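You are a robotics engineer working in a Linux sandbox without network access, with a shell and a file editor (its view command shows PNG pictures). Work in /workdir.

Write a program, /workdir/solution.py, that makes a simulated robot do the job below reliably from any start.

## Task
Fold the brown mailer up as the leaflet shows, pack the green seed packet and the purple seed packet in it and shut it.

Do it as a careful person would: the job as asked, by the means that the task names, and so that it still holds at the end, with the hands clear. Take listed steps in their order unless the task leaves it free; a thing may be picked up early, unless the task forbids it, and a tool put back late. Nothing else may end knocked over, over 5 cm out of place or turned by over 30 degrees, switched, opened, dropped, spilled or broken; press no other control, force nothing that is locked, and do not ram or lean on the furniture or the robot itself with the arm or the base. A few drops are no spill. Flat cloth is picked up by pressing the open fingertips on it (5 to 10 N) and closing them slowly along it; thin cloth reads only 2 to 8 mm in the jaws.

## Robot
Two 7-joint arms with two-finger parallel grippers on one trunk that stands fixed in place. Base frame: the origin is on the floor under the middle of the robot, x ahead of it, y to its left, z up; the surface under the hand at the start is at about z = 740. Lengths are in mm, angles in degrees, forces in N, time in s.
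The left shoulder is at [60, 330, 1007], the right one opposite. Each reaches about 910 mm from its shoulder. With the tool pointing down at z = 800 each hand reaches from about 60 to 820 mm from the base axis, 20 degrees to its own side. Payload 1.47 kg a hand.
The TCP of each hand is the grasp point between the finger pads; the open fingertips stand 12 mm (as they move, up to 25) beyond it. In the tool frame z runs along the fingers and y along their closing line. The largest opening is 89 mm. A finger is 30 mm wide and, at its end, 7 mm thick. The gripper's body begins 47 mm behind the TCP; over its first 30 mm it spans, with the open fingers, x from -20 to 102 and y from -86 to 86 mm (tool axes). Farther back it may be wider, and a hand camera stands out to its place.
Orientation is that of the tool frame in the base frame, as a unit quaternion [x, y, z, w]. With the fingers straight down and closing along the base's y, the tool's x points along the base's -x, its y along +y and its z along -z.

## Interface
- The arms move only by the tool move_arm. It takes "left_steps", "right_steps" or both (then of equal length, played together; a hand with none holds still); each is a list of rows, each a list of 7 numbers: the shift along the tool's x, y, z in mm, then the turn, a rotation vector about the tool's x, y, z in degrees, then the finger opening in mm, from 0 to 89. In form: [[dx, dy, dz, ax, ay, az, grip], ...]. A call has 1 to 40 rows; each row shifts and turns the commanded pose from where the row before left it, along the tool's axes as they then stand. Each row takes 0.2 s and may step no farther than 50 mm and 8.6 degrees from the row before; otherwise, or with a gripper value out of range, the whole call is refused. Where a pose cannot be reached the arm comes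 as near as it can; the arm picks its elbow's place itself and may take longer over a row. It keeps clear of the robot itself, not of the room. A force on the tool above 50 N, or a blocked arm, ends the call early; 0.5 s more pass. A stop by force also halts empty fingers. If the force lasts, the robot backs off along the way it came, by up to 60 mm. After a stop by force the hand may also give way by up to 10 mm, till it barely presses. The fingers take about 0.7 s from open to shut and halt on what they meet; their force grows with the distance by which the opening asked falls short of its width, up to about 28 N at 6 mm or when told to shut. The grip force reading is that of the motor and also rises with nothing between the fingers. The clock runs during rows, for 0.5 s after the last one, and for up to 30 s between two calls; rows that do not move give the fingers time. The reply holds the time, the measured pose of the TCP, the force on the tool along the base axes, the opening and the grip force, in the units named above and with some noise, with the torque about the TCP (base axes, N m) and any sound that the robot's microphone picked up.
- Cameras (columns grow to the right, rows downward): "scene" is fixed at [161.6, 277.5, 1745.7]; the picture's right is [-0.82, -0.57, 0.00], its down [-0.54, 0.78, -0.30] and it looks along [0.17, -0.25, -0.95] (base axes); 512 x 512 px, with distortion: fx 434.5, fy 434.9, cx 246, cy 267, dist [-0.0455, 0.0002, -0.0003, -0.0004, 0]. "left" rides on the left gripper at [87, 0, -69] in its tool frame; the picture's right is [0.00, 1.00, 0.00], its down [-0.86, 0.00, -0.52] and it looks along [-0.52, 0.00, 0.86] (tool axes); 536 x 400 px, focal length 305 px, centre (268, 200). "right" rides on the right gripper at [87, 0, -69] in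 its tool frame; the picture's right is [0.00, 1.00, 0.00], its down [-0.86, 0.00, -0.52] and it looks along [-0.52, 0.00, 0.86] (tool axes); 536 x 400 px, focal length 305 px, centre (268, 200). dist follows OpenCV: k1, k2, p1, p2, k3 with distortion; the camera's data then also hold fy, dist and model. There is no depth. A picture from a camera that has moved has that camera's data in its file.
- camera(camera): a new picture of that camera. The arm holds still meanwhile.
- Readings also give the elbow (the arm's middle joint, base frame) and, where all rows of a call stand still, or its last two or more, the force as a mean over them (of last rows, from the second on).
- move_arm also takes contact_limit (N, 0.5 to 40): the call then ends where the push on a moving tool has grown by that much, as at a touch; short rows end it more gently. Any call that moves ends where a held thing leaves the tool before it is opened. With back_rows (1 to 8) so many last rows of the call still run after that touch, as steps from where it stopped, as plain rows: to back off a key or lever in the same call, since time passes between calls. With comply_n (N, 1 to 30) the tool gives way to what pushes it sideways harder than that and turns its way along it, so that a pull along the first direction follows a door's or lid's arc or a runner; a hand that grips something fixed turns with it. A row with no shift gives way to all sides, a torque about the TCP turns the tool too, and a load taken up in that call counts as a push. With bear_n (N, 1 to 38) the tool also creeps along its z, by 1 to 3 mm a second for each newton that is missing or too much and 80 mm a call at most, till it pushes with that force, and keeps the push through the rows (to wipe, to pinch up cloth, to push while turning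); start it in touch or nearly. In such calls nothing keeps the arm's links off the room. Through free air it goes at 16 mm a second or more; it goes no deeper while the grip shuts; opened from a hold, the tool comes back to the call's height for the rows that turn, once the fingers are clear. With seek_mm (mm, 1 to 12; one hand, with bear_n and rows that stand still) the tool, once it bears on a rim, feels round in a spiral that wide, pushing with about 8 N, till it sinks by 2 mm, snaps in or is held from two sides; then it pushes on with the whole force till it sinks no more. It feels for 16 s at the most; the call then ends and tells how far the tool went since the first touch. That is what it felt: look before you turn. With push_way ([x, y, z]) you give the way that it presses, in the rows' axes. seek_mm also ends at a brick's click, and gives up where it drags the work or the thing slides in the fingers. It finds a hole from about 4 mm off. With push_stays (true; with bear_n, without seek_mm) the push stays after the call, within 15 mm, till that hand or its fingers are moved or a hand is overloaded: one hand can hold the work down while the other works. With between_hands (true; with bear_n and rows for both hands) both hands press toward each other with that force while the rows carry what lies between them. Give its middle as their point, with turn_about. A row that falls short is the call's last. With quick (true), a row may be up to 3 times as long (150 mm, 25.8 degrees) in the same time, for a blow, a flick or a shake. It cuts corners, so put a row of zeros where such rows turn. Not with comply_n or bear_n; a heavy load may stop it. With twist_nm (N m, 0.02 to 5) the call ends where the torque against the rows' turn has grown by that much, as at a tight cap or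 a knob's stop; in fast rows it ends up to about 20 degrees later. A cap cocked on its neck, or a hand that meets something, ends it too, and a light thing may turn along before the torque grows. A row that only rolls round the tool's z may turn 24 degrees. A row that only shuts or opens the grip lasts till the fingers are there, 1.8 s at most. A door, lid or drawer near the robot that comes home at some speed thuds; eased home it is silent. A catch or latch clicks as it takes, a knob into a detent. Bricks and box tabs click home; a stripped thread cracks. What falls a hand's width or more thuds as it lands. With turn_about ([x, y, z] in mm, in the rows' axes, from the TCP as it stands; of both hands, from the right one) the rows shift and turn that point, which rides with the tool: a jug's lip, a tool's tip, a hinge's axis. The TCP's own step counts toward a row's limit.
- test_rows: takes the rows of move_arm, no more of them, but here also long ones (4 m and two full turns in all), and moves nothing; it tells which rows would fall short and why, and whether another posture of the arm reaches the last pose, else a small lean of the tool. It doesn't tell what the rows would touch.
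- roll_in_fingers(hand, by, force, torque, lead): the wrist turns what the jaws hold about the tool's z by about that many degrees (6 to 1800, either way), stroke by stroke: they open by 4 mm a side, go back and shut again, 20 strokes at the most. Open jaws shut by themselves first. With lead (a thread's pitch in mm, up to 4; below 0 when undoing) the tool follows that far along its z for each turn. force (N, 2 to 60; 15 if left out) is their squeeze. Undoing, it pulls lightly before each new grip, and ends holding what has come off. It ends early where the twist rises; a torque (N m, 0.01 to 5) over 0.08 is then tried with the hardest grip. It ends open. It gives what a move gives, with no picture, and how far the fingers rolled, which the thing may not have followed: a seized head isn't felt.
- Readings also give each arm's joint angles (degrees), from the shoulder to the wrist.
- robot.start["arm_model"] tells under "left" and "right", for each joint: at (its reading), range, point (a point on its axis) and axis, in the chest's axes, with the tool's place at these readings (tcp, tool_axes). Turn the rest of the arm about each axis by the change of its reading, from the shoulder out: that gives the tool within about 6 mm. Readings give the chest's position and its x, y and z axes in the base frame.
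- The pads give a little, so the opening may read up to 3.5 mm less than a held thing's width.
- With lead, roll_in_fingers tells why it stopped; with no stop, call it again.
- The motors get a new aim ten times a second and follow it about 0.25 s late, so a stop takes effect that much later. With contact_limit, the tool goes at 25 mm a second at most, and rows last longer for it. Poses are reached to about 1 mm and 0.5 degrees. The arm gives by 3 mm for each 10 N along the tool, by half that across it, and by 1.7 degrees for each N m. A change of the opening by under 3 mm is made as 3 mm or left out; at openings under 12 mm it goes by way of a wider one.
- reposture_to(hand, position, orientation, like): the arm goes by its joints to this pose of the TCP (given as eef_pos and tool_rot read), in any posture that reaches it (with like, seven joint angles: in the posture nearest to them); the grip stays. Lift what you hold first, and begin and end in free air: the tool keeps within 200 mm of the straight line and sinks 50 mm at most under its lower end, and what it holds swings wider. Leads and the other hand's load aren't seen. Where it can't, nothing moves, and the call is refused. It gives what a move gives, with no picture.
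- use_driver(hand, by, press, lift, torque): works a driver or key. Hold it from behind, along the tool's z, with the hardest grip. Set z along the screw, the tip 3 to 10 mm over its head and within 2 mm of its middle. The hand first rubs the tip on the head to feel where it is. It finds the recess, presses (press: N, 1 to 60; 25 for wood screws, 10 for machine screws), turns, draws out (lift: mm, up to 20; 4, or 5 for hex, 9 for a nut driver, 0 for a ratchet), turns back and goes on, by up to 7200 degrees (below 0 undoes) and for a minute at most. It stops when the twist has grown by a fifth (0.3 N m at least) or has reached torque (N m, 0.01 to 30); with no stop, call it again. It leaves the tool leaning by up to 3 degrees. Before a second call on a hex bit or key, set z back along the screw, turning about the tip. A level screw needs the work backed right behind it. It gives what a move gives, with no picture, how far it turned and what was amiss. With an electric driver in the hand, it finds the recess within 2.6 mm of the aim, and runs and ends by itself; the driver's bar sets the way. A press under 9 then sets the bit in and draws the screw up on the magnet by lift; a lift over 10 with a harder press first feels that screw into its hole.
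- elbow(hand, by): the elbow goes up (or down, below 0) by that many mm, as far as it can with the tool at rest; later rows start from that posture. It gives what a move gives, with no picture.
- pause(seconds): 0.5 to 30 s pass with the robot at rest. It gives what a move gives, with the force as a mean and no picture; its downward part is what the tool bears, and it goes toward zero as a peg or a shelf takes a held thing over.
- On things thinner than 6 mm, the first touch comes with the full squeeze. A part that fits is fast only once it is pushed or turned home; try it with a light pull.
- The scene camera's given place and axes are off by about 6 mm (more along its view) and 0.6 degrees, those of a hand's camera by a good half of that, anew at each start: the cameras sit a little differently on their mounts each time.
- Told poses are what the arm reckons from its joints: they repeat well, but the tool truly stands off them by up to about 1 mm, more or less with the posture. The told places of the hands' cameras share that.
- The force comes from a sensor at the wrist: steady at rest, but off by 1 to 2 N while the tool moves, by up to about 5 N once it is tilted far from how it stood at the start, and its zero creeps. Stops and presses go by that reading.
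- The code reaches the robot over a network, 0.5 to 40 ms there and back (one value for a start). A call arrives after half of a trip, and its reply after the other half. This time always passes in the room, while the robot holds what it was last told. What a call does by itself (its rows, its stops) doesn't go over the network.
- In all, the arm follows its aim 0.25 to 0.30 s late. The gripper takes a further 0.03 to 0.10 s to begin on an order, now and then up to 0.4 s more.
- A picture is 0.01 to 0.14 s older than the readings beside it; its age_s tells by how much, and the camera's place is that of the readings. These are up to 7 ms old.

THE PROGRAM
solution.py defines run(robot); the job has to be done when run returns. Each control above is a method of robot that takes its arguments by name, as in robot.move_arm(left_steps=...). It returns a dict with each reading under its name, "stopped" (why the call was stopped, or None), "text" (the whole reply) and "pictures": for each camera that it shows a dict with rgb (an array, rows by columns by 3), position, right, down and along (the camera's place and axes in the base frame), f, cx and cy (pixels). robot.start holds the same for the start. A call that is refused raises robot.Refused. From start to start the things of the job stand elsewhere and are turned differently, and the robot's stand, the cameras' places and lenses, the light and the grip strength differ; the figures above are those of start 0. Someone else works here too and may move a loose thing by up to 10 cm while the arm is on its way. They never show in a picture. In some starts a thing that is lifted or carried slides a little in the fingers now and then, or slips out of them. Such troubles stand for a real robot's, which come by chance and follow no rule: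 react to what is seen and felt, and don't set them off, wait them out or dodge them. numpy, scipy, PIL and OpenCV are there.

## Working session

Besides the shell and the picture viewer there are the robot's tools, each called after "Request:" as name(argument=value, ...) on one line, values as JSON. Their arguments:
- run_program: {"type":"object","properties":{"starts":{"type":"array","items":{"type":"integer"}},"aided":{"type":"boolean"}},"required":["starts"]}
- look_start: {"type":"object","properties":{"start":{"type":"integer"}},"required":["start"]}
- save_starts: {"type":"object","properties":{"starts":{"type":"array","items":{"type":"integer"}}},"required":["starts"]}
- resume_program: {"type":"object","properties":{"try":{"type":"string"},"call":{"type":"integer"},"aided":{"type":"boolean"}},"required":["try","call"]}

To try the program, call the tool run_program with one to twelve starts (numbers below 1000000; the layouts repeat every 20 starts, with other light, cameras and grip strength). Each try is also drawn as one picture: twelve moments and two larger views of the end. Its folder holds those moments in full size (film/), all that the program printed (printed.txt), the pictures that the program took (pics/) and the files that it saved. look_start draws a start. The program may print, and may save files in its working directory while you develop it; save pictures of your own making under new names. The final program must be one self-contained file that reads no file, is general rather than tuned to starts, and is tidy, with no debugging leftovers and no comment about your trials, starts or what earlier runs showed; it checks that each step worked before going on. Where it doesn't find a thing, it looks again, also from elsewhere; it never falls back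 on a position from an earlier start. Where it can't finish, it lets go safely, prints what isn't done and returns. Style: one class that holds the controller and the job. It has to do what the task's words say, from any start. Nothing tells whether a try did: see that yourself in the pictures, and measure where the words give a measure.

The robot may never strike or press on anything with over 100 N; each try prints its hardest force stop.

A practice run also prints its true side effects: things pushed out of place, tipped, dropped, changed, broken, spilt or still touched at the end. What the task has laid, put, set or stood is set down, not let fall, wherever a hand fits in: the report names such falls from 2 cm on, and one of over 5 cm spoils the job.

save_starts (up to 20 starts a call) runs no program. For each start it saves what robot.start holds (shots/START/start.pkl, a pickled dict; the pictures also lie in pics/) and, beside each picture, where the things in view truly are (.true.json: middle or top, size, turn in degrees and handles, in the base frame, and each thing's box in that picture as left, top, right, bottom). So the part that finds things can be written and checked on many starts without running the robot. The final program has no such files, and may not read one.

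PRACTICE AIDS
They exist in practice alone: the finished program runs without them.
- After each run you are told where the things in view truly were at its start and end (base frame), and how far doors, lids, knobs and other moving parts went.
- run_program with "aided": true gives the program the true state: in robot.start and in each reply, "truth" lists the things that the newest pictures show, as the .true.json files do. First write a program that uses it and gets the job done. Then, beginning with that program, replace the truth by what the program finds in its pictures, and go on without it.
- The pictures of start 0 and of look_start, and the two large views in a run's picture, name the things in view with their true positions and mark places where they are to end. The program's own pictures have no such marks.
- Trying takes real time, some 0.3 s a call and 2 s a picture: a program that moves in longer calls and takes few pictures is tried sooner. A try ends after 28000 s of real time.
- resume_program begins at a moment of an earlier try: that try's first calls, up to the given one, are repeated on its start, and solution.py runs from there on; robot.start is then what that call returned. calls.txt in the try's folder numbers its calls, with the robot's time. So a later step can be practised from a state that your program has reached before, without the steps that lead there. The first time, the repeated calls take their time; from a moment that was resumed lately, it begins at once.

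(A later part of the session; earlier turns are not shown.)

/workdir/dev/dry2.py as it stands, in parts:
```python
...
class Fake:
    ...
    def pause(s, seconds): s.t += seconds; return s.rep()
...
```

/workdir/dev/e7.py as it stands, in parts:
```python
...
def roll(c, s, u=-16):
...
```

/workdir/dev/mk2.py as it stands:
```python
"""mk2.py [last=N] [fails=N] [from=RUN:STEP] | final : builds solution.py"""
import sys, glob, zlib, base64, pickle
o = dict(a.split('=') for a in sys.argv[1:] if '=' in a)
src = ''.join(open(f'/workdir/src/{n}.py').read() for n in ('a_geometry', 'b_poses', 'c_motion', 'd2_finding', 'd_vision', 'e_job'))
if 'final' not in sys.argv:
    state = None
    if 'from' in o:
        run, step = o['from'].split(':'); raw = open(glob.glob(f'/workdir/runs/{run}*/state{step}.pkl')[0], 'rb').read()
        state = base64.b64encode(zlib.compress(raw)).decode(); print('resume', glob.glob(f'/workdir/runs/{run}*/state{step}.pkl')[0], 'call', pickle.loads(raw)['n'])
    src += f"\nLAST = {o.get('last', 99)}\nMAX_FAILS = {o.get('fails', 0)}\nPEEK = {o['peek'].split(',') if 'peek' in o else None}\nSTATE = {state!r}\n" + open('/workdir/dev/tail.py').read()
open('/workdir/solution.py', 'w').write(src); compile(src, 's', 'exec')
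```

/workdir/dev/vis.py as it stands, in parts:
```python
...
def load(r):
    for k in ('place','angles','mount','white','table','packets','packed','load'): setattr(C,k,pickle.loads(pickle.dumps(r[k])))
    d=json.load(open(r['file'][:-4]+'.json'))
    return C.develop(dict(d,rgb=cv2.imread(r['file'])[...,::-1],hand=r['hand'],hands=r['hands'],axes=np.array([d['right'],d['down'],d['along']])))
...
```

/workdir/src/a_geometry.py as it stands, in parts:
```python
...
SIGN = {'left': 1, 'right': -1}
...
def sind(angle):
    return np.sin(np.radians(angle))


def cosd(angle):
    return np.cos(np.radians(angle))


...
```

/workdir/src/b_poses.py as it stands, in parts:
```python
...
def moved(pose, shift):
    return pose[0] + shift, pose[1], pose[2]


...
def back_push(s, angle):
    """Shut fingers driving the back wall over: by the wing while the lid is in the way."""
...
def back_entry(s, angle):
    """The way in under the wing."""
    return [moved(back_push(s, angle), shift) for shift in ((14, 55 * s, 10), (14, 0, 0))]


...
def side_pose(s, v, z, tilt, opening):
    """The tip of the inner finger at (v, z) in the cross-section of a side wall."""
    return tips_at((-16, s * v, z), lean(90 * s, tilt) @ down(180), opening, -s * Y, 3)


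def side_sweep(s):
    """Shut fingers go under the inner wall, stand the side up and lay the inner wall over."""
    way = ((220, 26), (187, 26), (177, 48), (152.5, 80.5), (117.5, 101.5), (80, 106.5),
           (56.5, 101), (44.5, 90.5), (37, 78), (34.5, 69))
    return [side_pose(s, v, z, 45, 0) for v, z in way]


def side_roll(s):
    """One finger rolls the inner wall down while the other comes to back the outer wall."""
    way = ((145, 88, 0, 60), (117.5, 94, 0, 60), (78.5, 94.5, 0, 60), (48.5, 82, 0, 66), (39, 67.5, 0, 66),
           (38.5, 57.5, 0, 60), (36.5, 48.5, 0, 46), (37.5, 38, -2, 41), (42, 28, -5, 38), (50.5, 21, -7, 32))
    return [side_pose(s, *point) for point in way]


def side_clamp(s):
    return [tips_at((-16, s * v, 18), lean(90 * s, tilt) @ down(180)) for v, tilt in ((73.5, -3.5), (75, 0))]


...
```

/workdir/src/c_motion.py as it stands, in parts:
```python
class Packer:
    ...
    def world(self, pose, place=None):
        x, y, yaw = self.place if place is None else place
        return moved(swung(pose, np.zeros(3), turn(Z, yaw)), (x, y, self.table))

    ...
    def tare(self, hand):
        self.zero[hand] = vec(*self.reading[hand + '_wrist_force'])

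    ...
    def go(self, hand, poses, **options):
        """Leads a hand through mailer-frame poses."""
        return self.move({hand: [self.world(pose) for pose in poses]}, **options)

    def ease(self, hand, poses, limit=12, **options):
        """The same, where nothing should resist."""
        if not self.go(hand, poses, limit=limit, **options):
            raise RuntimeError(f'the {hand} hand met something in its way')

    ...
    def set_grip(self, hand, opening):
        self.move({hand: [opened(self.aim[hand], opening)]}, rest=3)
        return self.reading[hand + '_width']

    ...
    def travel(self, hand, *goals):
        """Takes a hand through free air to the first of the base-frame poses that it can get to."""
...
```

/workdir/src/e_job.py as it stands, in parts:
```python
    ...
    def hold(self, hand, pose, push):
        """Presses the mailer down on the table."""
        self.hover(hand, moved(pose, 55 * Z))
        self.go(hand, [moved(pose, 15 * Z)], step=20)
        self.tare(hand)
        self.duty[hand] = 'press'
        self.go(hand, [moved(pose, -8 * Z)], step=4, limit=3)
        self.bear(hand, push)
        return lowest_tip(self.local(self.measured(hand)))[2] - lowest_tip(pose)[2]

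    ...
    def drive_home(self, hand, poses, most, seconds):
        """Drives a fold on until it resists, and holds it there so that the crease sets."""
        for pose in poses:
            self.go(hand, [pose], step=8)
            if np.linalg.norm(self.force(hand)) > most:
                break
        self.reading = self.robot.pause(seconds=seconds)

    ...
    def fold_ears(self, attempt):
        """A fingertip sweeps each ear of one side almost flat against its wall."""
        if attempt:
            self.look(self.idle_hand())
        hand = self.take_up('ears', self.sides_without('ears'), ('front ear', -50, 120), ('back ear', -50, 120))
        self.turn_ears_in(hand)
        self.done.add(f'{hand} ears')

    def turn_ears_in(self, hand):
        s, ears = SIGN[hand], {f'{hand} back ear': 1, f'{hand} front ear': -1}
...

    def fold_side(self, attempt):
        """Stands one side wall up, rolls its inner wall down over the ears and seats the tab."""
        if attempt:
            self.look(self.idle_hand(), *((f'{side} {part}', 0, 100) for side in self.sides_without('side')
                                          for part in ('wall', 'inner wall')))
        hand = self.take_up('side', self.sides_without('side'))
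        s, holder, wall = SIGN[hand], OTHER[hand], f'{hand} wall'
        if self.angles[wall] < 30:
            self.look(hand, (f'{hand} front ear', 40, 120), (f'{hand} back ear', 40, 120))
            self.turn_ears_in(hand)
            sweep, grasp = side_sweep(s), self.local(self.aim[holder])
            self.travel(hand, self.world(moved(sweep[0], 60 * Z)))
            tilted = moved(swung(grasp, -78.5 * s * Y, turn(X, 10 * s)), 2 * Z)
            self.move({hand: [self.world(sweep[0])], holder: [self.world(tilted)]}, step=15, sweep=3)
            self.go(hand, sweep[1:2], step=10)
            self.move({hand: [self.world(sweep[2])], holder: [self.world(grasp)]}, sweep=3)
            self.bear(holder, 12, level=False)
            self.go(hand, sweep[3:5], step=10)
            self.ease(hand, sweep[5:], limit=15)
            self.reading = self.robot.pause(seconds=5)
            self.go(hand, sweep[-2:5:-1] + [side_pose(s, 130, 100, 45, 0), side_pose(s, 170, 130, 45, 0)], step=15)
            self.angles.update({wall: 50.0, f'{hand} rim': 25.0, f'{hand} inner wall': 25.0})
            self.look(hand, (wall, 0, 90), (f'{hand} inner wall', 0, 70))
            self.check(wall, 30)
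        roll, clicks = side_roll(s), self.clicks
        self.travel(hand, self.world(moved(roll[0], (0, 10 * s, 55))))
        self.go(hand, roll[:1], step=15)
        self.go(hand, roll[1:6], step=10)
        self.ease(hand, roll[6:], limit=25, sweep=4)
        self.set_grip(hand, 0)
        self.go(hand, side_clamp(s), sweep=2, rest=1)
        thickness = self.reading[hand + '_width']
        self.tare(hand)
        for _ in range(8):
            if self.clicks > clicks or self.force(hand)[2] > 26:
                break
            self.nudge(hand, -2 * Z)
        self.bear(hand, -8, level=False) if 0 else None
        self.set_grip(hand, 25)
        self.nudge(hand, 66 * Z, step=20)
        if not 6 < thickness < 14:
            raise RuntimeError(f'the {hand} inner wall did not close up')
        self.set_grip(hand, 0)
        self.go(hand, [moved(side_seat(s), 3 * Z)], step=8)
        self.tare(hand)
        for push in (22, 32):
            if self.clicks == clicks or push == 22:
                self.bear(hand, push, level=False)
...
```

```bash
cd /workdir; cat > /tmp/k.py <<'E'
import numpy as np
V=lambda *a: np.array(a,float); sind=lambda a:np.sin(np.radians(a)); cosd=lambda a:np.cos(np.radians(a))
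D=lambda a: V(cosd(a),sind(a))
def chain(t,r,i):
    p=[V(78.5,1.5)]
    for L,a in ((61,t),(6.5,t+r),(58,t+r+i)): p.append(p[-1]+L*D(a))
    return p
FING=np.array([(0,0),(6,0),(12,8),(12,40)],float)
def fingers(tip,l,W):
    y=D(-l); h=D(90-l)
    return [np.array([tip+(3-a)*y+b*h for a,b in FING]), np.array([tip+(3+W+a)*y+b*h for a,b in FING])]
def key(t,r,i,rho,l,W=None):
    p=chain(t,r,i); f=t+r+i; n=D(f-90); tip=p[2]+rho*D(f)
    I=np.vstack([x[:3] for x in fingers(tip,l,0)[:2 if W==0 else 1]])
    d=(I-p[2])@n; k=d.argmin()
    tip=tip+n*(1.5-d.min())
    if W is None: W=(80.5-tip[0])*cosd(l)-(64-tip[1])*sind(l)-3
    return np.round(tip,1),l,round(W,1),'contact rho',round(((I[k]-p[2])@D(f)),1)
if __name__=='__main__':
  for k in [(25,8,7,40,45),(45,8,7,40,45),(65,8,7,38,45),(85,8,7,28,45),(90,20,10,22,45),(90,45,12,22,45),(90,70,12,22,45),(90,90,12,23,40),(90,102,12,24,35),(90,110,15,24,35)]: print(k,key(*k,0))
  print()
  for k in [(55,55,5,35,0,60),(70,60,5,32,0,60),(85,70,8,30,0,66),(90,85,10,28,0,66),(90,96,14,32,0,60),(90,98,24,40,0,46),(90,98,36,44,-2),(90,98,48,47,-5),(90,98,60,48,-7)]: print(k,key(*k))
E
python /tmp/k.py; grep -h "BW" runs/045_start3/printed.txt runs/043_start7/printed.txt | cut -c1-200; python - <<'E'
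import pickle
for r in ('045_start3','043_start7'):
    for s in pickle.load(open(f'/workdir/runs/{r}/seen.pkl','rb')):
        a=s['truth']['angles']; print(r,s['n'],{k:round(a[k]) for k in ('front wall','back wall') if k in a})
E
```

```text
(25, 8, 7, 40, 45) (array([177.1,  48. ]), 45, 0, 'contact rho', np.float64(47.2))
(45, 8, 7, 40, 45) (array([152.6,  80.4]), 45, 0, 'contact rho', np.float64(50.1))
(65, 8, 7, 38, 45) (array([117. ,  99.7]), 45, 0, 'contact rho', np.float64(49.7))
(85, 8, 7, 28, 45) (array([81.8, 96.9]), 45, 0, 'contact rho', np.float64(30.5))
(90, 20, 10, 22, 45) (array([67.2, 88.8]), 45, 0, 'contact rho', np.float64(24.9))
(90, 45, 12, 22, 45) (array([57.3, 81.9]), 45, 0, 'contact rho', np.float64(13.2))
(90, 70, 12, 22, 45) (array([51.6, 74.6]), 45, 0, 'contact rho', np.float64(14.8))
(90, 90, 12, 23, 40) (array([47.7, 66.1]), 40, 0, 'contact rho', np.float64(17.5))
(90, 102, 12, 24, 35) (array([46.1, 60.7]), 35, 0, 'contact rho', np.float64(9.4))
(90, 110, 15, 24, 35) (array([45.4, 57. ]), 35, 0, 'contact rho', np.float64(11.4))

(55, 55, 5, 35, 0, 60) (array([102.2,  91.9]), 0, 60, 'contact rho', np.float64(46.1))
(70, 60, 5, 32, 0, 60) (array([75.1, 89. ]), 0, 60, 'contact rho', np.float64(34.1))
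(85, 70, 8, 30, 0, 66) (array([49.9, 76.1]), 0, 66, 'contact rho', np.float64(32.9))
(90, 85, 10, 28, 0, 66) (array([44. , 62.4]), 0, 66, 'contact rho', np.float64(25.0))
(90, 96, 14, 32, 0, 60) (array([41.1, 53.2]), 0, 60, 'contact rho', np.float64(29.2))
(90, 98, 24, 40, 0, 46) (array([36.5, 43. ]), 0, 46, 'contact rho', np.float64(37.5))
(90, 98, 36, 44, -2) (array([38. , 33.6]), -2, np.float64(40.6), 'contact rho', np.float64(41.8))
(90, 98, 48, 47, -5) (array([42.6, 24.8]), -5, np.float64(38.2), 'contact rho', np.float64(45.1))
(90, 98, 60, 48, -7) (array([50.3, 18.6]), -7, np.float64(32.5), 'contact rho', np.float64(46.5))
  [127] l sees q=0.95 at [357.   25.8  22.4] err [ 0.  -0.2  0.4] FW=92/91 RFE=-14/-28 BW=0/-0
  [175] r sees q=0.92 at [359.4  25.9  10.2] err [ 2.4 -0.1 -0.8] tilt 1 BW=33/31
  [198] l sees q=0.87 at [357.4  26.8  11. ] err [ 0.4  0.8 -0. ] BW=87/86
  [69] l sees q=0.84 at [345.2 143.2   2.8] err [ 1.2  0.2 -0.2] FW=88/88 LFE=-50/-13 BW=1/-0
  [95] r sees q=0.91 at [349.3 142.7   3. ] err [ 2.3 -1.3 -0. ] tilt 1 LFE=-50/-13 BW=34/30 L=-4/-1
  [118] l sees q=0.74 at [348.1 144.    3.4] err [1.1 0.  0.4] RIW=-3/1 RBE=-50/-7 BW=88/85
045_start3 5 {}
045_start3 7 {}
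045_start3 9 {}
045_start3 11 {}
045_start3 14 {'front wall': 0, 'back wall': 0}
045_start3 16 {'front wall': 0, 'back wall': 0}
045_start3 20 {'front wall': 0, 'back wall': 0}
045_start3 22 {'front wall': 0, 'back wall': 0}
045_start3 25 {'front wall': 0, 'back wall': 0}
045_start3 54 {'front wall': 0, 'back wall': 0}
045_start3 58 {'front wall': 0, 'back wall': 0}
045_start3 61 {'front wall': 0, 'back wall': 0}
045_start3 80 {'front wall': 0, 'back wall': 0}
045_start3 82 {'front wall': 0, 'back wall': 0}
045_start3 92 {'front wall': 0, 'back wall': 0}
045_start3 107 {'front wall': 19, 'back wall': 0}
045_start3 118 {'front wall': 91, 'back wall': 0}
045_start3 127 {'front wall': 91, 'back wall': 0}
045_start3 129 {'front wall': 91, 'back wall': 0}
045_start3 144 {'front wall': 90, 'back wall': 0}
045_start3 156 {'front wall': 90, 'back wall': 0}
045_start3 175 {'front wall': 90, 'back wall': 31}
045_start3 188 {'front wall': 83, 'back wall': 32}
045_start3 198 {'front wall': 82, 'back wall': 86}
045_start3 226 {'front wall': 90, 'back wall': 83}
045_start3 238 {'front wall': 90, 'back wall': 82}
045_start3 250 {'front wall': 90, 'back wall': 77}
045_start3 258 {'front wall': 90, 'back wall': 77}
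045_start3 270 {'front wall': 90, 'back wall': 77}
045_start3 282 {'front wall': 90, 'back wall': 78}
045_start3 290 {'front wall': 90, 'back wall': 77}
045_start3 292 {'front wall': 90, 'back wall': 77}
045_start3 294 {'front wall': 90, 'back wall': 77}
045_start3 306 {'front wall': 90, 'back wall': 78}
045_start3 329 {'front wall': 90, 'back wall': 80}
043_start7 5 {}
043_start7 7 {}
043_start7 9 {'back wall': 0}
043_start7 11 {'back wall': 0}
043_start7 14 {'front wall': 0, 'back wall': 0}
043_start7 17 {'front wall': 0, 'back wall': 0}
043_start7 21 {'front wall': 0, 'back wall': 0}
043_start7 23 {'front wall': 0, 'back wall': 0}
043_start7 28 {'front wall': 0, 'back wall': 0}
043_start7 39 {'front wall': 0, 'back wall': 0}
043_start7 50 {'front wall': 19, 'back wall': 0}
043_start7 60 {'front wall': 88, 'back wall': 0}
043_start7 69 {'front wall': 88, 'back wall': 0}
043_start7 71 {'front wall': 88, 'back wall': 0}
043_start7 78 {'front wall': 90, 'back wall': 0}
043_start7 95 {'front wall': 90, 'back wall': 30}
043_start7 107 {'front wall': 80, 'back wall': 31}
043_start7 118 {'front wall': 80, 'back wall': 85}
043_start7 138 {'front wall': 89, 'back wall': 82}
043_start7 150 {'front wall': 90, 'back wall': 80}
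043_start7 162 {'front wall': 90, 'back wall': 76}
043_start7 174 {'front wall': 90, 'back wall': 74}
043_start7 186 {'front wall': 90, 'back wall': 74}
```

```bash
cd /workdir; python - <<'E'
import re
p='src/b_poses.py'; s=open(p).read()
a=s.index('def side_sweep'); b=s.index('def side_clamp')
s=s[:a]+'''def side_sweep(s):
    """Shut fingers go under the inner wall and stand the side up; close to the rim they bend that over."""
    way = ((220, 26, 45), (187, 26, 45), (177, 48, 45), (152.5, 80.5, 45), (117, 99.5, 45), (82, 97, 45),
           (67, 89, 45), (57.5, 82, 45), (51.5, 74.5, 45), (47.5, 66, 40), (46, 60.5, 35), (45.5, 57, 35),
           (45.5, 54, 35))
    return [side_pose(s, *point, 0) for point in way]


def side_roll(s):
    """One finger rolls the inner wall down while the other comes to back the outer wall."""
    way = ((140, 90, 0, 60), (102, 92, 0, 60), (75, 89, 0, 60), (50, 76, 0, 66), (44, 62.5, 0, 66),
           (41, 53, 0, 60), (36.5, 44, 0, 46), (38, 35, -2, 41), (42.5, 26, -5, 38), (50.5, 20, -7, 32))
    return [side_pose(s, *point) for point in way]


'''+s[b:]
open(p,'w').write(s)
p='src/e_job.py'; s=open(p).read()
s=s.replace('''            self.go(hand, sweep[3:5], step=10)
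            self.ease(hand, sweep[5:], limit=15)
            self.reading = self.robot.pause(seconds=5)
            self.go(hand, sweep[-2:5:-1] + [''','''            self.go(hand, sweep[3:5], step=10)
            self.tare(hand)
            self.ease(hand, sweep[5:8], limit=15)
            self.drive_home(hand, sweep[8:], 12, 10)
            self.go(hand, sweep[8:5:-1] + [''')
a=s.index("        self.tare(hand)\n        for _ in range(8):\n            if self.clicks > clicks"); b=s.index("        self.set_grip(hand, 25)\n")
s=s[:a]+s[b:]
s=s.replace("        self.ease(hand, roll[6:], limit=25, sweep=4)\n","        for pose in roll[6:]:\n            self.ease(hand, [pose], limit=25, sweep=4)\n")
open(p,'w').write(s)
E
python dev/mk2.py last=6 from=045_start3:5 peek=fold_side
```

```text
resume /workdir/runs/045_start3/state5.pkl call 283
```

Request:
resume_program(try="045_start3", call=283, aided=true)

```text
start 3: the program ran to its end; ended at 639 s after 82 calls; force stops 0; side effects: seed box front is still touched; picture: runs/047_start3/film.png
truly, at the start (base frame, mm): brown mailer middle [352.0, 25.0, 741.0], turned -54.0 degrees; seed packet middle [311.0, -291.0, 749.0], turned 109.0 degrees; brown mailer inside top [355.0, 28.0, 743.0], turned -54.0 degrees; seed packet middle [497.0, -255.0, 749.0], turned 69.0 degrees; drive brush middle [436.0, -373.0, 769.0], turned -90.0 degrees; short brush middle [420.0, -441.0, 769.0], turned -90.0 degrees; roller rest middle [420.0, -406.0, 747.0], turned -90.0 degrees; brusher frame middle [457.0, -593.0, 791.0], turned -90.0 degrees; brusher leaflet middle [694.0, -593.0, 873.0], turned -90.0 degrees; brown mailer back wall middle [417.0, 72.0, 741.0], turned to -0.0 degrees (shut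 90.0, open 0.0); brown mailer right back ear middle [472.0, -7.0, 741.0], turned to 0.0 degrees (shut 90.0, open 0.0); brown mailer right outer wall middle [416.0, -63.0, 741.0], turned to -0.0 degrees (shut 90.0, open 0.0); brown mailer left back ear middle [359.0, 149.0, 741.0], turned to 0.0 degrees (shut 90.0, open 0.0); brown mailer front wall middle [288.0, -21.0, 741.0], turned to 0.0 degrees (shut 90.0, open 0.0); brown mailer lid middle [480.0, 118.0, 741.0], turned to -0.0 degrees (shut 90.0, open 0.0); brown mailer left outer wall middle [288.0, 114.0, 741.0], turned to -0.0 degrees (shut 90.0, open 0.0)
truly, at the end (base frame, mm): brown mailer middle [398.0, 69.0, 741.0], turned -70.0 degrees; seed packet middle [311.0, -291.0, 749.0], turned 109.0 degrees; brown mailer inside top [402.0, 71.0, 743.0], turned -70.0 degrees; seed packet middle [497.0, -255.0, 749.0], turned 69.0 degrees; brown mailer right front ear middle [397.0, -9.0, 771.0], turned to 93.2 degrees (shut 90.0, open 0.0); brown mailer front wall middle [352.0, 53.0, 772.0], turned to 89.8 degrees (shut 90.0, open 0.0); brown mailer right back ear middle [454.0, 11.0, 773.0], turned to 93.1 degrees (shut 90.0, open 0.0); brown mailer right outer wall middle [435.0, -33.0, 742.0], turned to 0.7 degrees (shut 90.0, open 0.0); brown mailer tuck flap middle [470.0, 95.0, 922.0], turned to -0.0 degrees (shut 90.0, open 0.0); brown mailer back wall middle [449.0, 87.0, 772.0], turned to 81.4 degrees (shut 90.0, open 0.0); brown mailer right wall top middle [447.0, -65.0, 742.0], turned to -0.1 degrees (shut 90.0, open 0.0); brown mailer left front ear middle [347.0, 131.0, 771.0], turned to 89.4 degrees (shut 90.0, open 0.0); brown mailer right lid wing middle [489.0, 7.0, 849.0], turned to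 0.4 degrees (shut 90.0, open 0.0); brown mailer lid middle [460.0, 91.0, 849.0], turned to 0.4 degrees (shut 90.0, open 0.0); brown mailer left inner wall middle [369.0, 151.0, 805.0], turned to 64.0 degrees (shut 90.0, open 0.0); brown mailer left back ear middle [404.0, 150.0, 773.0], turned to 93.3 degrees (shut 90.0, open 0.0)
truly, parts that move: brown mailer back wall turns from 90 (shut) to 0 (open) degrees: -0 at the start, -0 to 82.4 on the way, 81.4 at the end; brown mailer right back ear turns from 90 (shut) to 0 (open) degrees: 0 at the start, 0 to 93.2 on the way, 93.1 at the end; brown mailer right outer wall turns from 90 (shut) to 0 (open) degrees: -0 at the start, -0 to 10.1 on the way, 0.7 at the end; brown mailer left back ear turns from 90 (shut) to 0 (open) degrees: 0 at the start, 0 to 116.8 on the way, 93.3 at the end; brown mailer front wall turns from 90 (shut) to 0 (open) degrees: 0 at the start, 0 to 90.1 on the way, 89.8 at the end; brown mailer lid turns from 90 (shut) to 0 (open) degrees: -0 at the start, -0 to 0.7 on the way, 0.4 at the end; brown mailer left outer wall turns from 90 (shut) to 0 (open) degrees: -0 at the start, -0 to 90.8 on the way, 52.1 at the end; brown mailer right front ear turns from 90 (shut) to 0 (open) degrees: 93.3 at the start, 93.2 to 93.3 on the way, 93.2 at the end
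 19, 0)
    303 r tip[-49.4 -40.2  27.1] w2.8 F[-1.7 -2.6 10.7]
    305 l tip[-16.5 119.1  97. ] w0.0 F[0.1 0.6 0.2] LIW=6 LR=6 LW=66 LWi=1
    307 l tip[-15.8  60.1  80.5] w0.0 F[0.4 1.8 3.2] L=1 LIW=12 LR=38 LW=91
    309 l tip[-15.6  54.5  72.8] w0.0 F[0.4 2.6 3.4] LBE=94 LFE=97 LIW=11 LR=65
    311 l tip[-15.1  50.6  67.6] w0.0 F[-3.4  4.5 13.7] LBE=95 LFE=99 LIW=22 LR=73
    314 l tip[-16.1 173.1 127.8] w0.0 F[-0.2 -1.   0.1] BW=79 LFE=96 LIW=8 LR=47 RWi=0 at=(399, 69, 20, 0)
  [317] l sees q=0.88 at [400.   68.6  20.4] err [ 1.  -0.4  0.4] 
    321 l tip[-16.2 173.5  89.7] w60.4 F[ 0.3 -0.9  0.4] LW=52 at=(398, 69, 20, 0)
    323 l tip[-15.5  73.2  54.8] w61.2 F[-0.3 -0.8  3.8] BW=80 L=0 LBE=100 LIW=33 LR=76 LW=88 at=(399, 69, 20, 0)
    325 l tip[-16.   62.5  44.1] w46.0 F[-0.1 -0.8  1.4] LBE=93 LIW=42 LR=81 LW=89 at=(398, 69, 20, 0)
    327 l tip[-15.3  61.8  36.2] w41.6 F[ 0.1 -0.3  2.4] LIW=51 LR=82
    329 l tip[-15.9  64.4  28. ] w37.6 F[ 0.5 -1.7  1.9] LBE=96 LIW=64 LR=80 LW=90
    331 l tip[-15.8  69.8  22.4] w32.0 F[ 0.6 -1.8  1.2] LBE=93 LIW=77
    333 l tip[-15.7  74.4  22.2] w13.6 F[ 0.7 10.5  7.7] LBE=90 LFE=90 LIW=112 LR=68 at=(400, 66, 20, 0)
    335 l tip[-15.4  73.   21.6] w9.6 F[-1.7 -2.3  9.9] LIW=113 LR=67
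    337 l tip[-15.6  74.   21.8] w25.2 F[ 0.1 -1.6  0.1] LBE=89 LFE=89 LIW=100 LW=89 at=(399, 68, 20, 0)
    339 l tip[-15.6  75.3  82.8] w25.2 F[ 0.2 -0.9 -0.2] LBE=88 LIW=64 LR=48 LW=52 at=(399, 70, 20, 0)
    341 l tip[-15.9  75.5  83.3] w0.0 F[ 0.1 -0.9 -0.3]
    343 l tip[-9.5 74.8 66.5] w0.0 F[ 0.2 -0.7  0.4] LIW=68 LR=50 at=(399, 69, 20, 0)
    345 l tip[-9.6 73.4 65.7] w0.0 F[-2.1  0.1  6.3] LBE=91 LW=53
    347 l tip[-9.6 71.5 65.1] w0.0 F[-4.8 -0.6 12.7] LBE=97 LW=55
    349 l tip[-9.6 70.3 64.9] w0.0 F[-5.5 -1.2 16.4] LBE=100 LR=49 LW=56
    351 l tip[-9.3 69.3 64.4] w0.0 F[-7.8 -1.6 20.5] LBE=103 LIW=69 LW=57
    353 l tip[-9.4 67.7 64.1] w0.0 F[-7.5 -2.  23.9] BW=81 LBE=108 LR=48 LW=58
    355 l tip[-9.2 66.2 64. ] w0.0 F[-10.3  -3.2  29.5] BW=82 LBE=113 LW=60 at=(399, 70, 20, 0)
    357 l tip[-9.1 65.9 63.9] w0.0 F[-8.9 -3.5 28.9] LBE=114
    359 l tip[-9.  65.1 63.6] w0.0 F[-9.6 -3.8 30.9] LBE=117 LW=61 at=(399, 70, 19, 0)
    361 l tip[-10.3  75.2  97. ] w0.0 F[ 0.1 -0.1 -0.4] BW=81 LBE=93 LIW=64 LW=52 at=(399, 70, 20, 0)
  [365] l sees q=0.65 at [398.6  69.3  20. ] err [ 0.6  0.3 -0. ] LIW=90/64
fold the first side: the left wall stands at 53 degrees only
     check:1359 < fold_side:1531 [365]
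too many failures
```

```bash
cd /workdir; grep -n "drive_home" -B1 -A1 runs/045_start3/log.txt runs/043_start7/log.txt | cut -c1-220; ls runs/045_start3; head -c 1500 runs/045_start3/calls.txt
```

```text
runs/045_start3/log.txt-93-109 163s fold_front l [347.4  20.5 802.1] w24.0 F[-4.3  0.9  4.3] | r [394.9  41.3 761.5] w89.2 F[ 3.6  1.9 20.2]  
runs/045_start3/log.txt:94:110 164s drive_home<fold_front l [349.2  21.1 800. ] w24.4 F[-6.1  0.8  7. ] | r [394.9  41.3 761.5] w89.2 F[ 3.6  1.9 20.1]  
runs/045_start3/log.txt:95:111 165s drive_home<fold_front l [350.7  21.7 798. ] w24.4 F[-7.   2.2  8.5] | r [394.9  41.3 761.5] w89.2 F[ 3.9  1.7 20.4]  
runs/045_start3/log.txt:96:112 166s drive_home<fold_front l [351.9  22.1 796.3] w24.4 F[-8.4  2.4 11.1] | r [394.9  41.3 761.5] w89.2 F[ 3.9  1.7 19.9]  
runs/045_start3/log.txt:97:113 166s drive_home<fold_front l [352.3  22.4 794.1] w24.8 F[-10.2   2.2  13. ] | r [394.9  41.3 761.5] w89.2 F[ 4.   1.7 20.1]  
runs/045_start3/log.txt:98:114 187s drive_home<fold_front l [354.8  23.2 791.4] w24.0 F[-4.6  1.1  7. ] | r [394.9  41.2 761.5] w89.2 F[ 3.7  1.5 20.1]  
runs/045_start3/log.txt-99-115 190s fold_front l [296.6  29.4 814.1] w49.6 F[-0.2 -0.2 -0.4] | r [394.8  41.1 761.8] w89.2 F[ 3.3  1.2 20.5]  
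--
runs/045_start3/log.txt-168-191 316s fold_back l [386.2  30.4 796.1] w0.0 F[1.6 0.6 3.7] | r [ 389.7 -131.9  765.4] w62.4 F[-5.2 -1.8 24.5]  
runs/045_start3/log.txt:169:192 317s drive_home<fold_back l [384.8  30.1 794. ] w0.0 F[2.2 1.7 6.6] | r [ 389.7 -131.9  765.4] w62.4 F[-5.2 -1.7 24.4]  
runs/045_start3/log.txt:170:193 318s drive_home<fold_back l [384.   30.  792.9] w0.0 F[3.3 1.6 8.2] | r [ 389.7 -131.9  765.4] w62.4 F[-5.1 -1.3 24.7]  
runs/045_start3/log.txt:171:194 319s drive_home<fold_back l [383.1  29.7 791.7] w0.0 F[ 2.6  2.8 12. ] | r [ 389.7 -131.9  765.4] w62.4 F[-5.1 -1.7 24.3]  
runs/045_start3/log.txt:172:195 334s drive_home<fold_back l [381.6  29.3 789.5] w0.0 F[2.  1.3 7.9] | r [ 389.7 -131.9  765.4] w62.4 F[-5.  -1.8 24.2]  
runs/045_start3/log.txt-173-196 338s fold_back l [479.7 110.5 842. ] w0.0 F[ 0.2 -0.2 -0.9] | r [ 389.8 -131.9  765.4] w62.4 F[-5.1 -1.9 24.5]  
--
runs/043_start7/log.txt-41-52 88s fold_front l [386.1 144.2 761.4] w89.3 F[ 4.5 -1.6 19.6] | r [334.8 138.4 802.8] w24.7 F[-4.2 -2.   3.8]  
runs/043_start7/log.txt:42:53 89s drive_home<fold_front l [386.1 144.2 761.4] w89.3 F[ 4.5 -1.6 19.8] | r [337.1 138.3 800.3] w24.7 F[-5.7 -4.8  7.3]  
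runs/043_start7/log.txt:43:54 90s drive_home<fold_front l [386.1 144.2 761.4] w89.3 F[ 4.9 -1.3 19.4] | r [338.5 138.4 798.7] w24.7 F[-6.3 -5.   9.1]  
runs/043_start7/log.txt:44:55 90s drive_home<fold_front l [386.1 144.2 761.4] w89.3 F[ 4.8 -1.2 19.6] | r [340.  138.6 797. ] w25.1 F[-7.3 -7.3 11.5]  
runs/043_start7/log.txt:45:56 106s drive_home<fold_front l [386.1 144.4 761.4] w89.3 F[ 4.8 -1.  19.5] | r [340.6 138.9 795.8] w24.7 F[-5.3 -4.5  8.2]  
runs/043_start7/log.txt-46-57 109s fold_front l [386.1 144.4 761.4] w89.3 F[ 4.1 -1.  20. ] | r [292.9 108.7 814.5] w50.2 F[0.1 0.1 0.2]  
--
runs/043_start7/log.txt-93-110 204s fold_back l [377.7 146.4 796.8] w0.0 F[ 2.6 -2.3  1.3] | r [359.3 -19.  765.1] w63.8 F[-3.8 -1.9 22.9]  
runs/043_start7/log.txt:94:111 205s drive_home<fold_back l [376.3 146.4 795.7] w0.0 F[ 2.9 -2.   3.8] | r [359.3 -19.  765.1] w63.8 F[-3.9 -1.8 22.8]  
runs/043_start7/log.txt:95:112 205s drive_home<fold_back l [374.9 146.5 794.1] w0.0 F[3. 0. 6.] | r [359.3 -19.  765.1] w63.8 F[-3.9 -1.8 22.8]  
runs/043_start7/log.txt:96:113 206s drive_home<fold_back l [374.2 146.1 792.7] w0.0 F[ 2.9 -0.7  9.3] | r [359.3 -19.  765.1] w63.8 F[-3.7 -1.8 22.8]  
runs/043_start7/log.txt:97:114 207s drive_home<fold_back l [373.4 146.2 791.4] w0.0 F[ 3.3  1.3 11.8] | r [359.3 -19.  765.1] w63.8 F[-3.8 -1.8 22.6]  
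runs/043_start7/log.txt:98:115 222s drive_home<fold_back l [372.3 146.2 789.1] w0.0 F[ 2.3 -0.8  8.6] | r [359.3 -18.9 765.1] w63.8 F[-3.6 -1.7 22.6]  
runs/043_start7/log.txt-99-116 226s fold_back l [480.3 213.9 845.3] w0.0 F[ 0.5 -0.7 -0.4] | r [359.4 -18.9 765.1] w63.8 F[-3.7 -1.9 22.4]  
calls.txt
film
film.png
log.txt
pics
printed.txt
seen.pkl
solution.py
state1.pkl
state2.pkl
state3.pkl
state4.pkl
state5.pkl
1 3.2 s reposture_to
2 7.5 s reposture_to
3 10.2 s move_arm
4 11.8 s reposture_to
5 11.8 s camera
6 13.8 s move_arm
7 13.8 s camera
8 16.6 s move_arm
9 16.6 s camera
10 18.6 s move_arm
11 18.6 s camera
12 22.7 s move_arm
13 27.4 s move_arm
14 27.4 s camera
15 32.1 s move_arm
16 32.1 s camera
17 34.9 s move_arm
18 39.6 s move_arm
19 41.0 s reposture_to
20 41.0 s camera
21 45.7 s move_arm
22 45.7 s camera
23 47.2 s pause
24 50.4 s move_arm
25 50.4 s camera
26 51.4 s move_arm
27 53.2 s move_arm
28 54.0 s move_arm
29 54.7 s move_arm
30 55.5 s move_arm
31 59.6 s move_arm
32 60.8 s move_arm
33 62.4 s move_arm
34 63.2 s move_arm
35 64.0 s move_arm
36 64.8 s move_arm
37 65.5 s move_arm
38 67.3 s move_arm
39 68.1 s move_arm
40 68.9 s move_arm
41 69.7 s move_arm
42 70.5 s move_arm
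43 71.3 s move_arm
44 72.0 s move_arm
45 72.8 s move_arm
46 73.6 s move_arm
47 75.0 s move_arm
48 75.8 s move_arm
49 76.6 s move_arm
50 77.9 s move_arm
51 80.6 s move_arm
52 83.3 s move_arm
53 84.7 s reposture_to
54 84.7 s camera
55 87.6 s move_arm
56 91.1 s move_arm
57 93.6 s reposture_to
58 93.6 s camera
59 96.8 s move_arm
60 98.5 s reposture_to
61 98.5 s camera
62 99.6 s move_arm
63 101.3 s move_arm
64 102.1 s move_arm
65 102.9 s move_arm
66 107.3 s move_arm
67 108.3 s move_arm
68 110.0 s move_arm
69 110.8 s move_arm
70 111.6 s move_arm
71 112.4 s move_arm
72 113.2 s move_arm
73 115.0 s move_arm
74 115.7 s move_arm
75 117.1 s move_arm
76 117.9 s move_arm
77 119.3 s move_arm
78 122.0 s move_arm
79 124.6 s m
```

```bash
cd /workdir; python - <<'E'
p='src/e_job.py'; s=open(p).read()
s=s.replace('''            self.turn_ears_in(hand)
            sweep, grasp''','''            self.turn_ears_in(hand)
            if self.angles['back wall'] < 86:
                self.right_back_wall(hand)
            sweep, grasp''')
s=s.replace('''    def fold_side(self, attempt):''','''    def right_back_wall(self, hand):
        """Pushes the back wall upright: while it leans back, its ears stand in the way of the rims."""
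        s = SIGN[hand]
        entry = back_entry(s, 72)
        self.travel(hand, self.world(moved(entry[1], 50 * Z)))
        self.go(hand, entry[1:] + [back_push(s, a) for a in (80, 90, 100)], step=15)
        self.go(hand, [back_push(s, 104)], step=15, rest=30)
        self.go(hand, [back_push(s, 85), moved(entry[1], 50 * Z)], step=15)

    def fold_side(self, attempt):''')
open(p,'w').write(s)
E
python dev/mk2.py last=5 from=045_start3:5 peek=fold_side
```

```text
resume /workdir/runs/045_start3/state5.pkl call 283
```

Request:
resume_program(try="045_start3", call=283, aided=true)

```text
start 3: the program ran to its end; ended at 655 s after 96 calls; force stops 0; side effects: seed box front is still touched; picture: runs/048_start3/film.png
truly, at the start (base frame, mm): brown mailer middle [352.0, 25.0, 741.0], turned -54.0 degrees; seed packet middle [311.0, -291.0, 749.0], turned 109.0 degrees; brown mailer inside top [355.0, 28.0, 743.0], turned -54.0 degrees; seed packet middle [497.0, -255.0, 749.0], turned 69.0 degrees; drive brush middle [436.0, -373.0, 769.0], turned -90.0 degrees; short brush middle [420.0, -441.0, 769.0], turned -90.0 degrees; roller rest middle [420.0, -406.0, 747.0], turned -90.0 degrees; brusher frame middle [457.0, -593.0, 791.0], turned -90.0 degrees; brusher leaflet middle [694.0, -593.0, 873.0], turned -90.0 degrees; brown mailer back wall middle [417.0, 72.0, 741.0], turned to -0.0 degrees (shut 90.0, open 0.0); brown mailer right back ear middle [472.0, -7.0, 741.0], turned to 0.0 degrees (shut 90.0, open 0.0); brown mailer right outer wall middle [416.0, -63.0, 741.0], turned to -0.0 degrees (shut 90.0, open 0.0); brown mailer left back ear middle [359.0, 149.0, 741.0], turned to 0.0 degrees (shut 90.0, open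 0.0); brown mailer front wall middle [288.0, -21.0, 741.0], turned to 0.0 degrees (shut 90.0, open 0.0); brown mailer lid middle [480.0, 118.0, 741.0], turned to -0.0 degrees (shut 90.0, open 0.0); brown mailer left outer wall middle [288.0, 114.0, 741.0], turned to -0.0 degrees (shut 90.0, open 0.0)
truly, at the end (base frame, mm): brown mailer middle [398.0, 68.0, 742.0], turned -70.0 degrees; seed packet middle [311.0, -291.0, 749.0], turned 109.0 degrees; brown mailer inside top [402.0, 70.0, 743.0], turned -70.0 degrees; seed packet middle [497.0, -255.0, 749.0], turned 69.0 degrees; brown mailer right front ear middle [397.0, -10.0, 771.0], turned to 93.2 degrees (shut 90.0, open 0.0); brown mailer front wall middle [352.0, 52.0, 772.0], turned to 90.0 degrees (shut 90.0, open 0.0); brown mailer right back ear middle [449.0, 9.0, 771.0], turned to 93.0 degrees (shut 90.0, open 0.0); brown mailer right outer wall middle [435.0, -34.0, 742.0], turned to 0.8 degrees (shut 90.0, open 0.0); brown mailer tuck flap middle [445.0, 85.0, 924.0], turned to -0.0 degrees (shut 90.0, open 0.0); brown mailer back wall middle [445.0, 85.0, 772.0], turned to 88.6 degrees (shut 90.0, open 0.0); brown mailer right wall top middle [446.0, -66.0, 742.0], turned to -0.1 degrees (shut 90.0, open 0.0); brown mailer lid middle [445.0, 85.0, 850.0], turned to 1.3 degrees (shut 90.0, open 0.0); brown mailer left inner wall middle [374.0, 136.0, 772.0], turned to 85.3 degrees (shut 90.0, open 0.0); brown mailer left wall top middle [373.0, 139.0, 802.0], turned to 94.0 degrees (shut 90.0, open 0.0); brown mailer left outer wall middle [371.0, 142.0, 772.0], turned to 89.6 degrees (shut 90.0, open 0.0); brown mailer left back ear middle [399.0, 149.0, 771.0], turned to 89.4 degrees (shut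 90.0, open 0.0)
truly, parts that move: brown mailer back wall turns from 90 (shut) to 0 (open) degrees: -0 at the start, -0 to 93.1 on the way, 88.6 at the end; brown mailer right back ear turns from 90 (shut) to 0 (open) degrees: 0 at the start, 0 to 93.2 on the way, 93 at the end; brown mailer right outer wall turns from 90 (shut) to 0 (open) degrees: -0 at the start, -0 to 10 on the way, 0.8 at the end; brown mailer left back ear turns from 90 (shut) to 0 (open) degrees: 0 at the start, 0 to 126.2 on the way, 89.4 at the end; brown mailer front wall turns from 90 (shut) to 0 (open) degrees: 0 at the start, 0 to 92.9 on the way, 90 at the end; brown mailer lid turns from 90 (shut) to 0 (open) degrees: -0 at the start, -13.7 to 11.3 on the way, 1.3 at the end; brown mailer left outer wall turns from 90 (shut) to 0 (open) degrees: -0 at the start, -0 to 90.6 on the way, 89.6 at the end; brown mailer right front ear turns from 90 (shut) to 0 (open) degrees: 93.3 at the start, 93.2 to 93.3 on the way, 93.2 at the end
5.4 118.9  98.2] w0.0 F[-0.2  0.4 -0.1] BW=84 LIW=5 LR=6 LW=67
    317 l tip[-14.7  60.5  81.5] w0.0 F[0.1 2.2 3.2] L=1 LIW=12 LR=35 LW=91
    319 l tip[-14.7  54.4  73.5] w0.0 F[1.  2.1 3.3] LIW=10 LR=64
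    321 l tip[-14.3  49.7  65.9] w0.0 F[-0.1  1.6  5.2] LIW=6 LR=89 at=(399, 69, 19, 0)
    323 l tip[-14.   48.1  62.7] w0.0 F[0.2 2.1 8.8] BW=85 LIW=9 LR=95
    325 l tip[-13.8  46.1  60.5] w0.0 F[ 0.2  0.5 10.9] LIW=18 LR=96
    327 l tip[-13.4  45.3  57.4] w0.0 F[ 0.2 -1.6  9.1] LBE=92 LIW=29 LR=97 LW=90
    330 l tip[-15.2 172.6 127.8] w0.0 F[ 0.  -0.9  0.2] BW=86 LFE=89 LIW=15 LR=59 LWi=1 at=(399, 69, 20, 0)
  [332] l sees q=0.79 at [398.5  69.2  19.9] err [-0.5  0.2 -0.1] LFE=97/89 LBE=96/89
    335 l tip[-16.2 173.6  90.1] w60.4 F[ 0.4 -0.6  0.5] LW=52
    337 l tip[-16.1  71.7  56.9] w61.6 F[-2.4 -2.5  7.6] BW=88 LBE=109 LIW=30 LR=80 LW=80
    340 r tip[-48.8 -39.1  24.9] w2.8 F[-0.1  0.4  4.9] BW=92 LBE=126 LIW=55 LR=61 LW=88 LWi=0 at=(399, 69, 19, 0)
    342 l tip[-16.   58.3  48. ] w46.8 F[-2.4 -2.4  9.6] LBE=125 LIW=60 LR=58
    343 l tip[-16.   58.3  48. ] w46.8 F[-2.4 -2.4  9.6]
    345 l tip[-15.8  58.6  46.9] w46.4 F[-7.   6.2 27.8] L=-4 LBE=123 LIW=67 LR=54 LW=89 LWi=4
    347 l tip[-15.9  59.1  44.8] w44.8 F[-8.1  7.3 38.7] BW=91 L=-14 LBE=119 LIW=79 LR=46 LW=90 LWi=13
    350 r tip[-49.  -39.4  24.7] w2.8 F[0.3 0.8 3.8] BW=86 L=1 LBE=90 LIW=66 LR=93 LW=89 LWi=-1 at=(399, 69, 20, 0)
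    352 l tip[-15.9  69.2  22.4] w32.0 F[ 0.4 -1.4  0. ] LR=92
    353 l tip[-15.9  69.2  22.4] w32.0 F[ 0.4 -1.4  0. ]
    355 l tip[-15.6  72.8  22.6] w13.2 F[1.4 8.2 5.5] LFE=90 LIW=110 LR=70 LW=90 at=(400, 66, 19, 0)
    357 l tip[-15.3  72.2  22. ] w9.6 F[-0.9 -2.4  9.2]
    359 l tip[-15.   72.1  21.9] w24.4 F[ 0.4 -0.6  0.2] LFE=89 LIW=100 LR=79 at=(399, 68, 20, 0)
    361 l tip[-16.1  75.3  83.8] w24.4 F[ 0.4 -0.9  0.5] LR=80 at=(399, 69, 20, 0)
    363 l tip[-16.1  75.2  84.2] w0.0 F[ 0.3 -0.7  0.1] LIW=99
    365 l tip[-9.9 74.5 66.9] w0.0 F[ 0.6 -0.5  0. ]
  [366] bear: stopped=None heard: click 
    367 l tip[-9.6 73.9 64.6] w0.0 F[-0.8  0.3  4.3] BW=88 LFE=90 LIW=97 LR=83
    369 l tip[-9.6 72.9 63.8] w0.0 F[-2.6  2.1 11.9] BW=89 LIW=90 LR=89
    371 l tip[-9.5 72.7 63.4] w0.0 F[-4.1  4.9 17.8] LIW=85 LR=94
    373 l tip[-9.5 72.6 63.4] w0.0 F[-5.2  7.  21.7] LBE=91 LFE=91
    375 l tip[-10.3  73.6 104.9] w0.0 F[-0.3  0.   0. ] LBE=89 LFE=89 at=(398, 69, 20, 0)
  [378] l sees q=0.56 at [397.9  68.6  19.1] err [-0.1 -0.4 -0.9] LIW=90/85 LR=90/94
```

```bash
cd /workdir; cat dev/vis.py; python dev/vis.py 048 378 k=2
```

```text
"""vis.py RUN N [N...] [crop=..]: overlays (green truth, red state before) on saved pictures"""
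exec(open('/workdir/dev/dry2.py').read())
def records(run):
    d=glob.glob(f'/workdir/runs/{run}')[0]; R=pickle.load(open(d+'/seen.pkl','rb'))
    files=sorted(f for f in glob.glob(d+'/pics/*.png') if '/000_' not in f); byn={int(f.split('/')[-1].split('_')[0]):f for f in files}
    files=[byn[k] for k in sorted(byn)]
    for r,f in zip(R,files[-len(R):]): r['file']=f
    return {r['n']:r for r in R}
C=starter(0)
def load(r):
    for k in ('place','angles','mount','white','table','packets','packed','load'): setattr(C,k,pickle.loads(pickle.dumps(r[k])))
    d=json.load(open(r['file'][:-4]+'.json'))
    return C.develop(dict(d,rgb=cv2.imread(r['file'])[...,::-1],hand=r['hand'],hands=r['hands'],axes=np.array([d['right'],d['down'],d['along']])))
def true_state(r):
    t=r['truth']; return (t['place'] if t['place'] is not None else r['place']), {**r['angles'],**t['angles']}
def draw(v,states,k=3,crop=None):
    im=cv2.resize(np.ascontiguousarray(v['rgb'][...,::-1]),None,fx=k,fy=k,interpolation=cv2.INTER_CUBIC)
    for (place,angles),col in states:
        _,_,px,n,free=C.edges(v,C.shape(place,angles))
        for p,f in zip(px,free): cv2.circle(im,tuple(np.int32((p+.5)*k)),2,col if f else tuple(255 if i==0 else c for i,c in enumerate(col)),-1)
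    if crop is not None:
        p=C.project(v,C.world((vec(*crop[:3]),np.eye(3),0),states[0][0][0])[0])*k; h=int(crop[3]*k)
        im=cv2.getRectSubPix(im,(2*h,2*h),tuple(map(float,p)))
    return im
if __name__=='__main__':
    o=dict(a.split('=') for a in sys.argv[2:] if '=' in a); R=records(sys.argv[1]); ims=[]
    for n in [int(a) for a in sys.argv[2:] if '=' not in a]:
        v=load(R[n]); crop=eval(o['crop']) if 'crop' in o else None; k=float(o.get('k',3 if crop else 1.4))
        ims.append(draw(v,[(true_state(R[n]),(0,255,0))],k,crop))
        if 'raw' in o: ims.append(draw(v,[(true_state(R[n]),(0,255,0))][:1] and [((true_state(R[n])[0],true_state(R[n])[1]),(0,255,0))],k,crop) if 0 else cv2.getRectSubPix(cv2.resize(np.ascontiguousarray(v['rgb'][...,::-1]),None,fx=k,fy=k,interpolation=cv2.INTER_CUBIC),ims[-1].shape[1::-1],tuple(map(float,C.project(v,C.world((vec(*crop[:3]),np.eye(3),0),true_state(R[n])[0])[0])*k))))
    cols=int(o.get('cols',2)); ims+= [ims[0]*0]*(-len(ims)%cols)
    cv2.imwrite('/tmp/m.png',np.vstack([np.hstack(ims[i:i+cols]) for i in range(0,len(ims),cols)]))Traceback (most recent call last):
  File "/workdir/dev/vis.py", line 26, in <module>
    o=dict(a.split('=') for a in sys.argv[2:] if '=' in a); R=records(sys.argv[1]); ims=[]
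                                                              ~~~~~~~^^^^^^^^^^^^^
  File "/workdir/dev/vis.py", line 4, in records
    d=glob.glob(f'/workdir/runs/{run}')[0]; R=pickle.load(open(d+'/seen.pkl','rb'))
      ~~~~~~~~~~~~~~~~~~~~~~~~~~~~~~~~~^^^
IndexError: list index out of range
```

View /tmp/m.png

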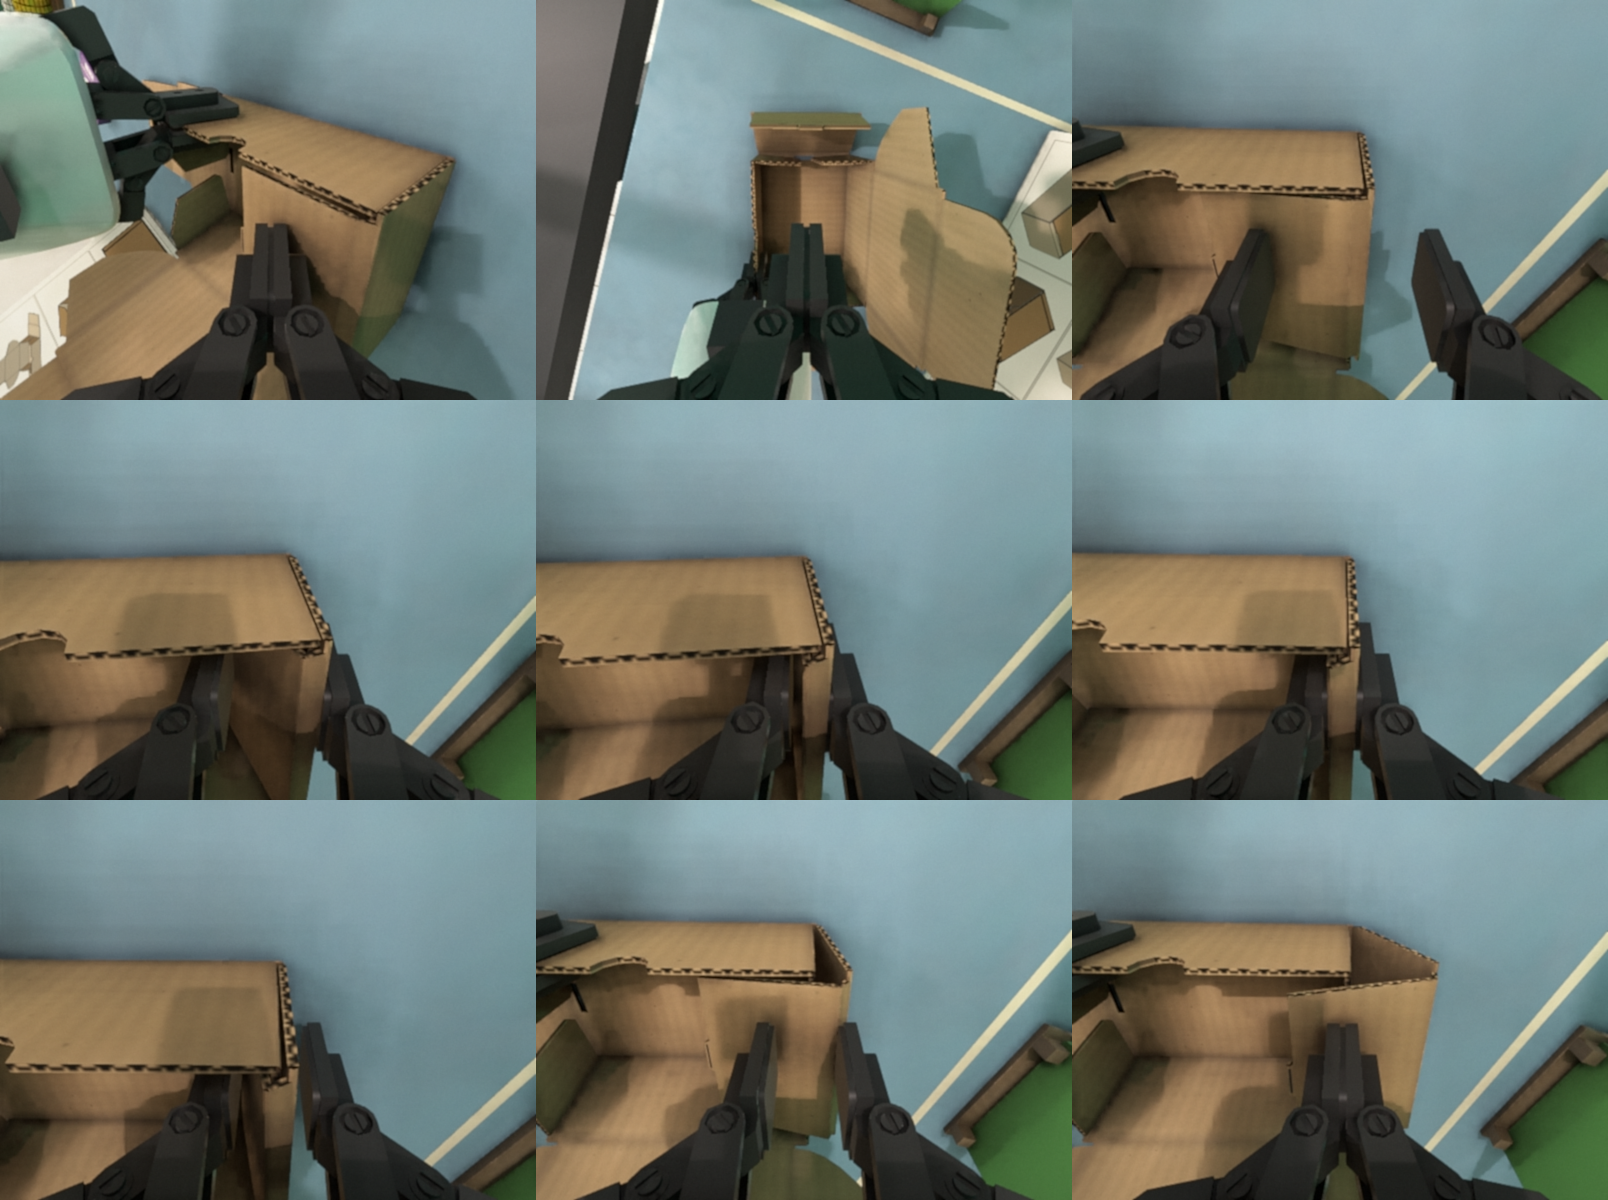

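```bash
cd /workdir; sed -i "s#glob.glob(f'/workdir/runs/{run}')\[0\]#glob.glob(f'/workdir/runs/{run}*')[0]#" dev/vis.py; python dev/vis.py 048 378 k=1.8 cols=1 && echo ok
```

```text
ok
```

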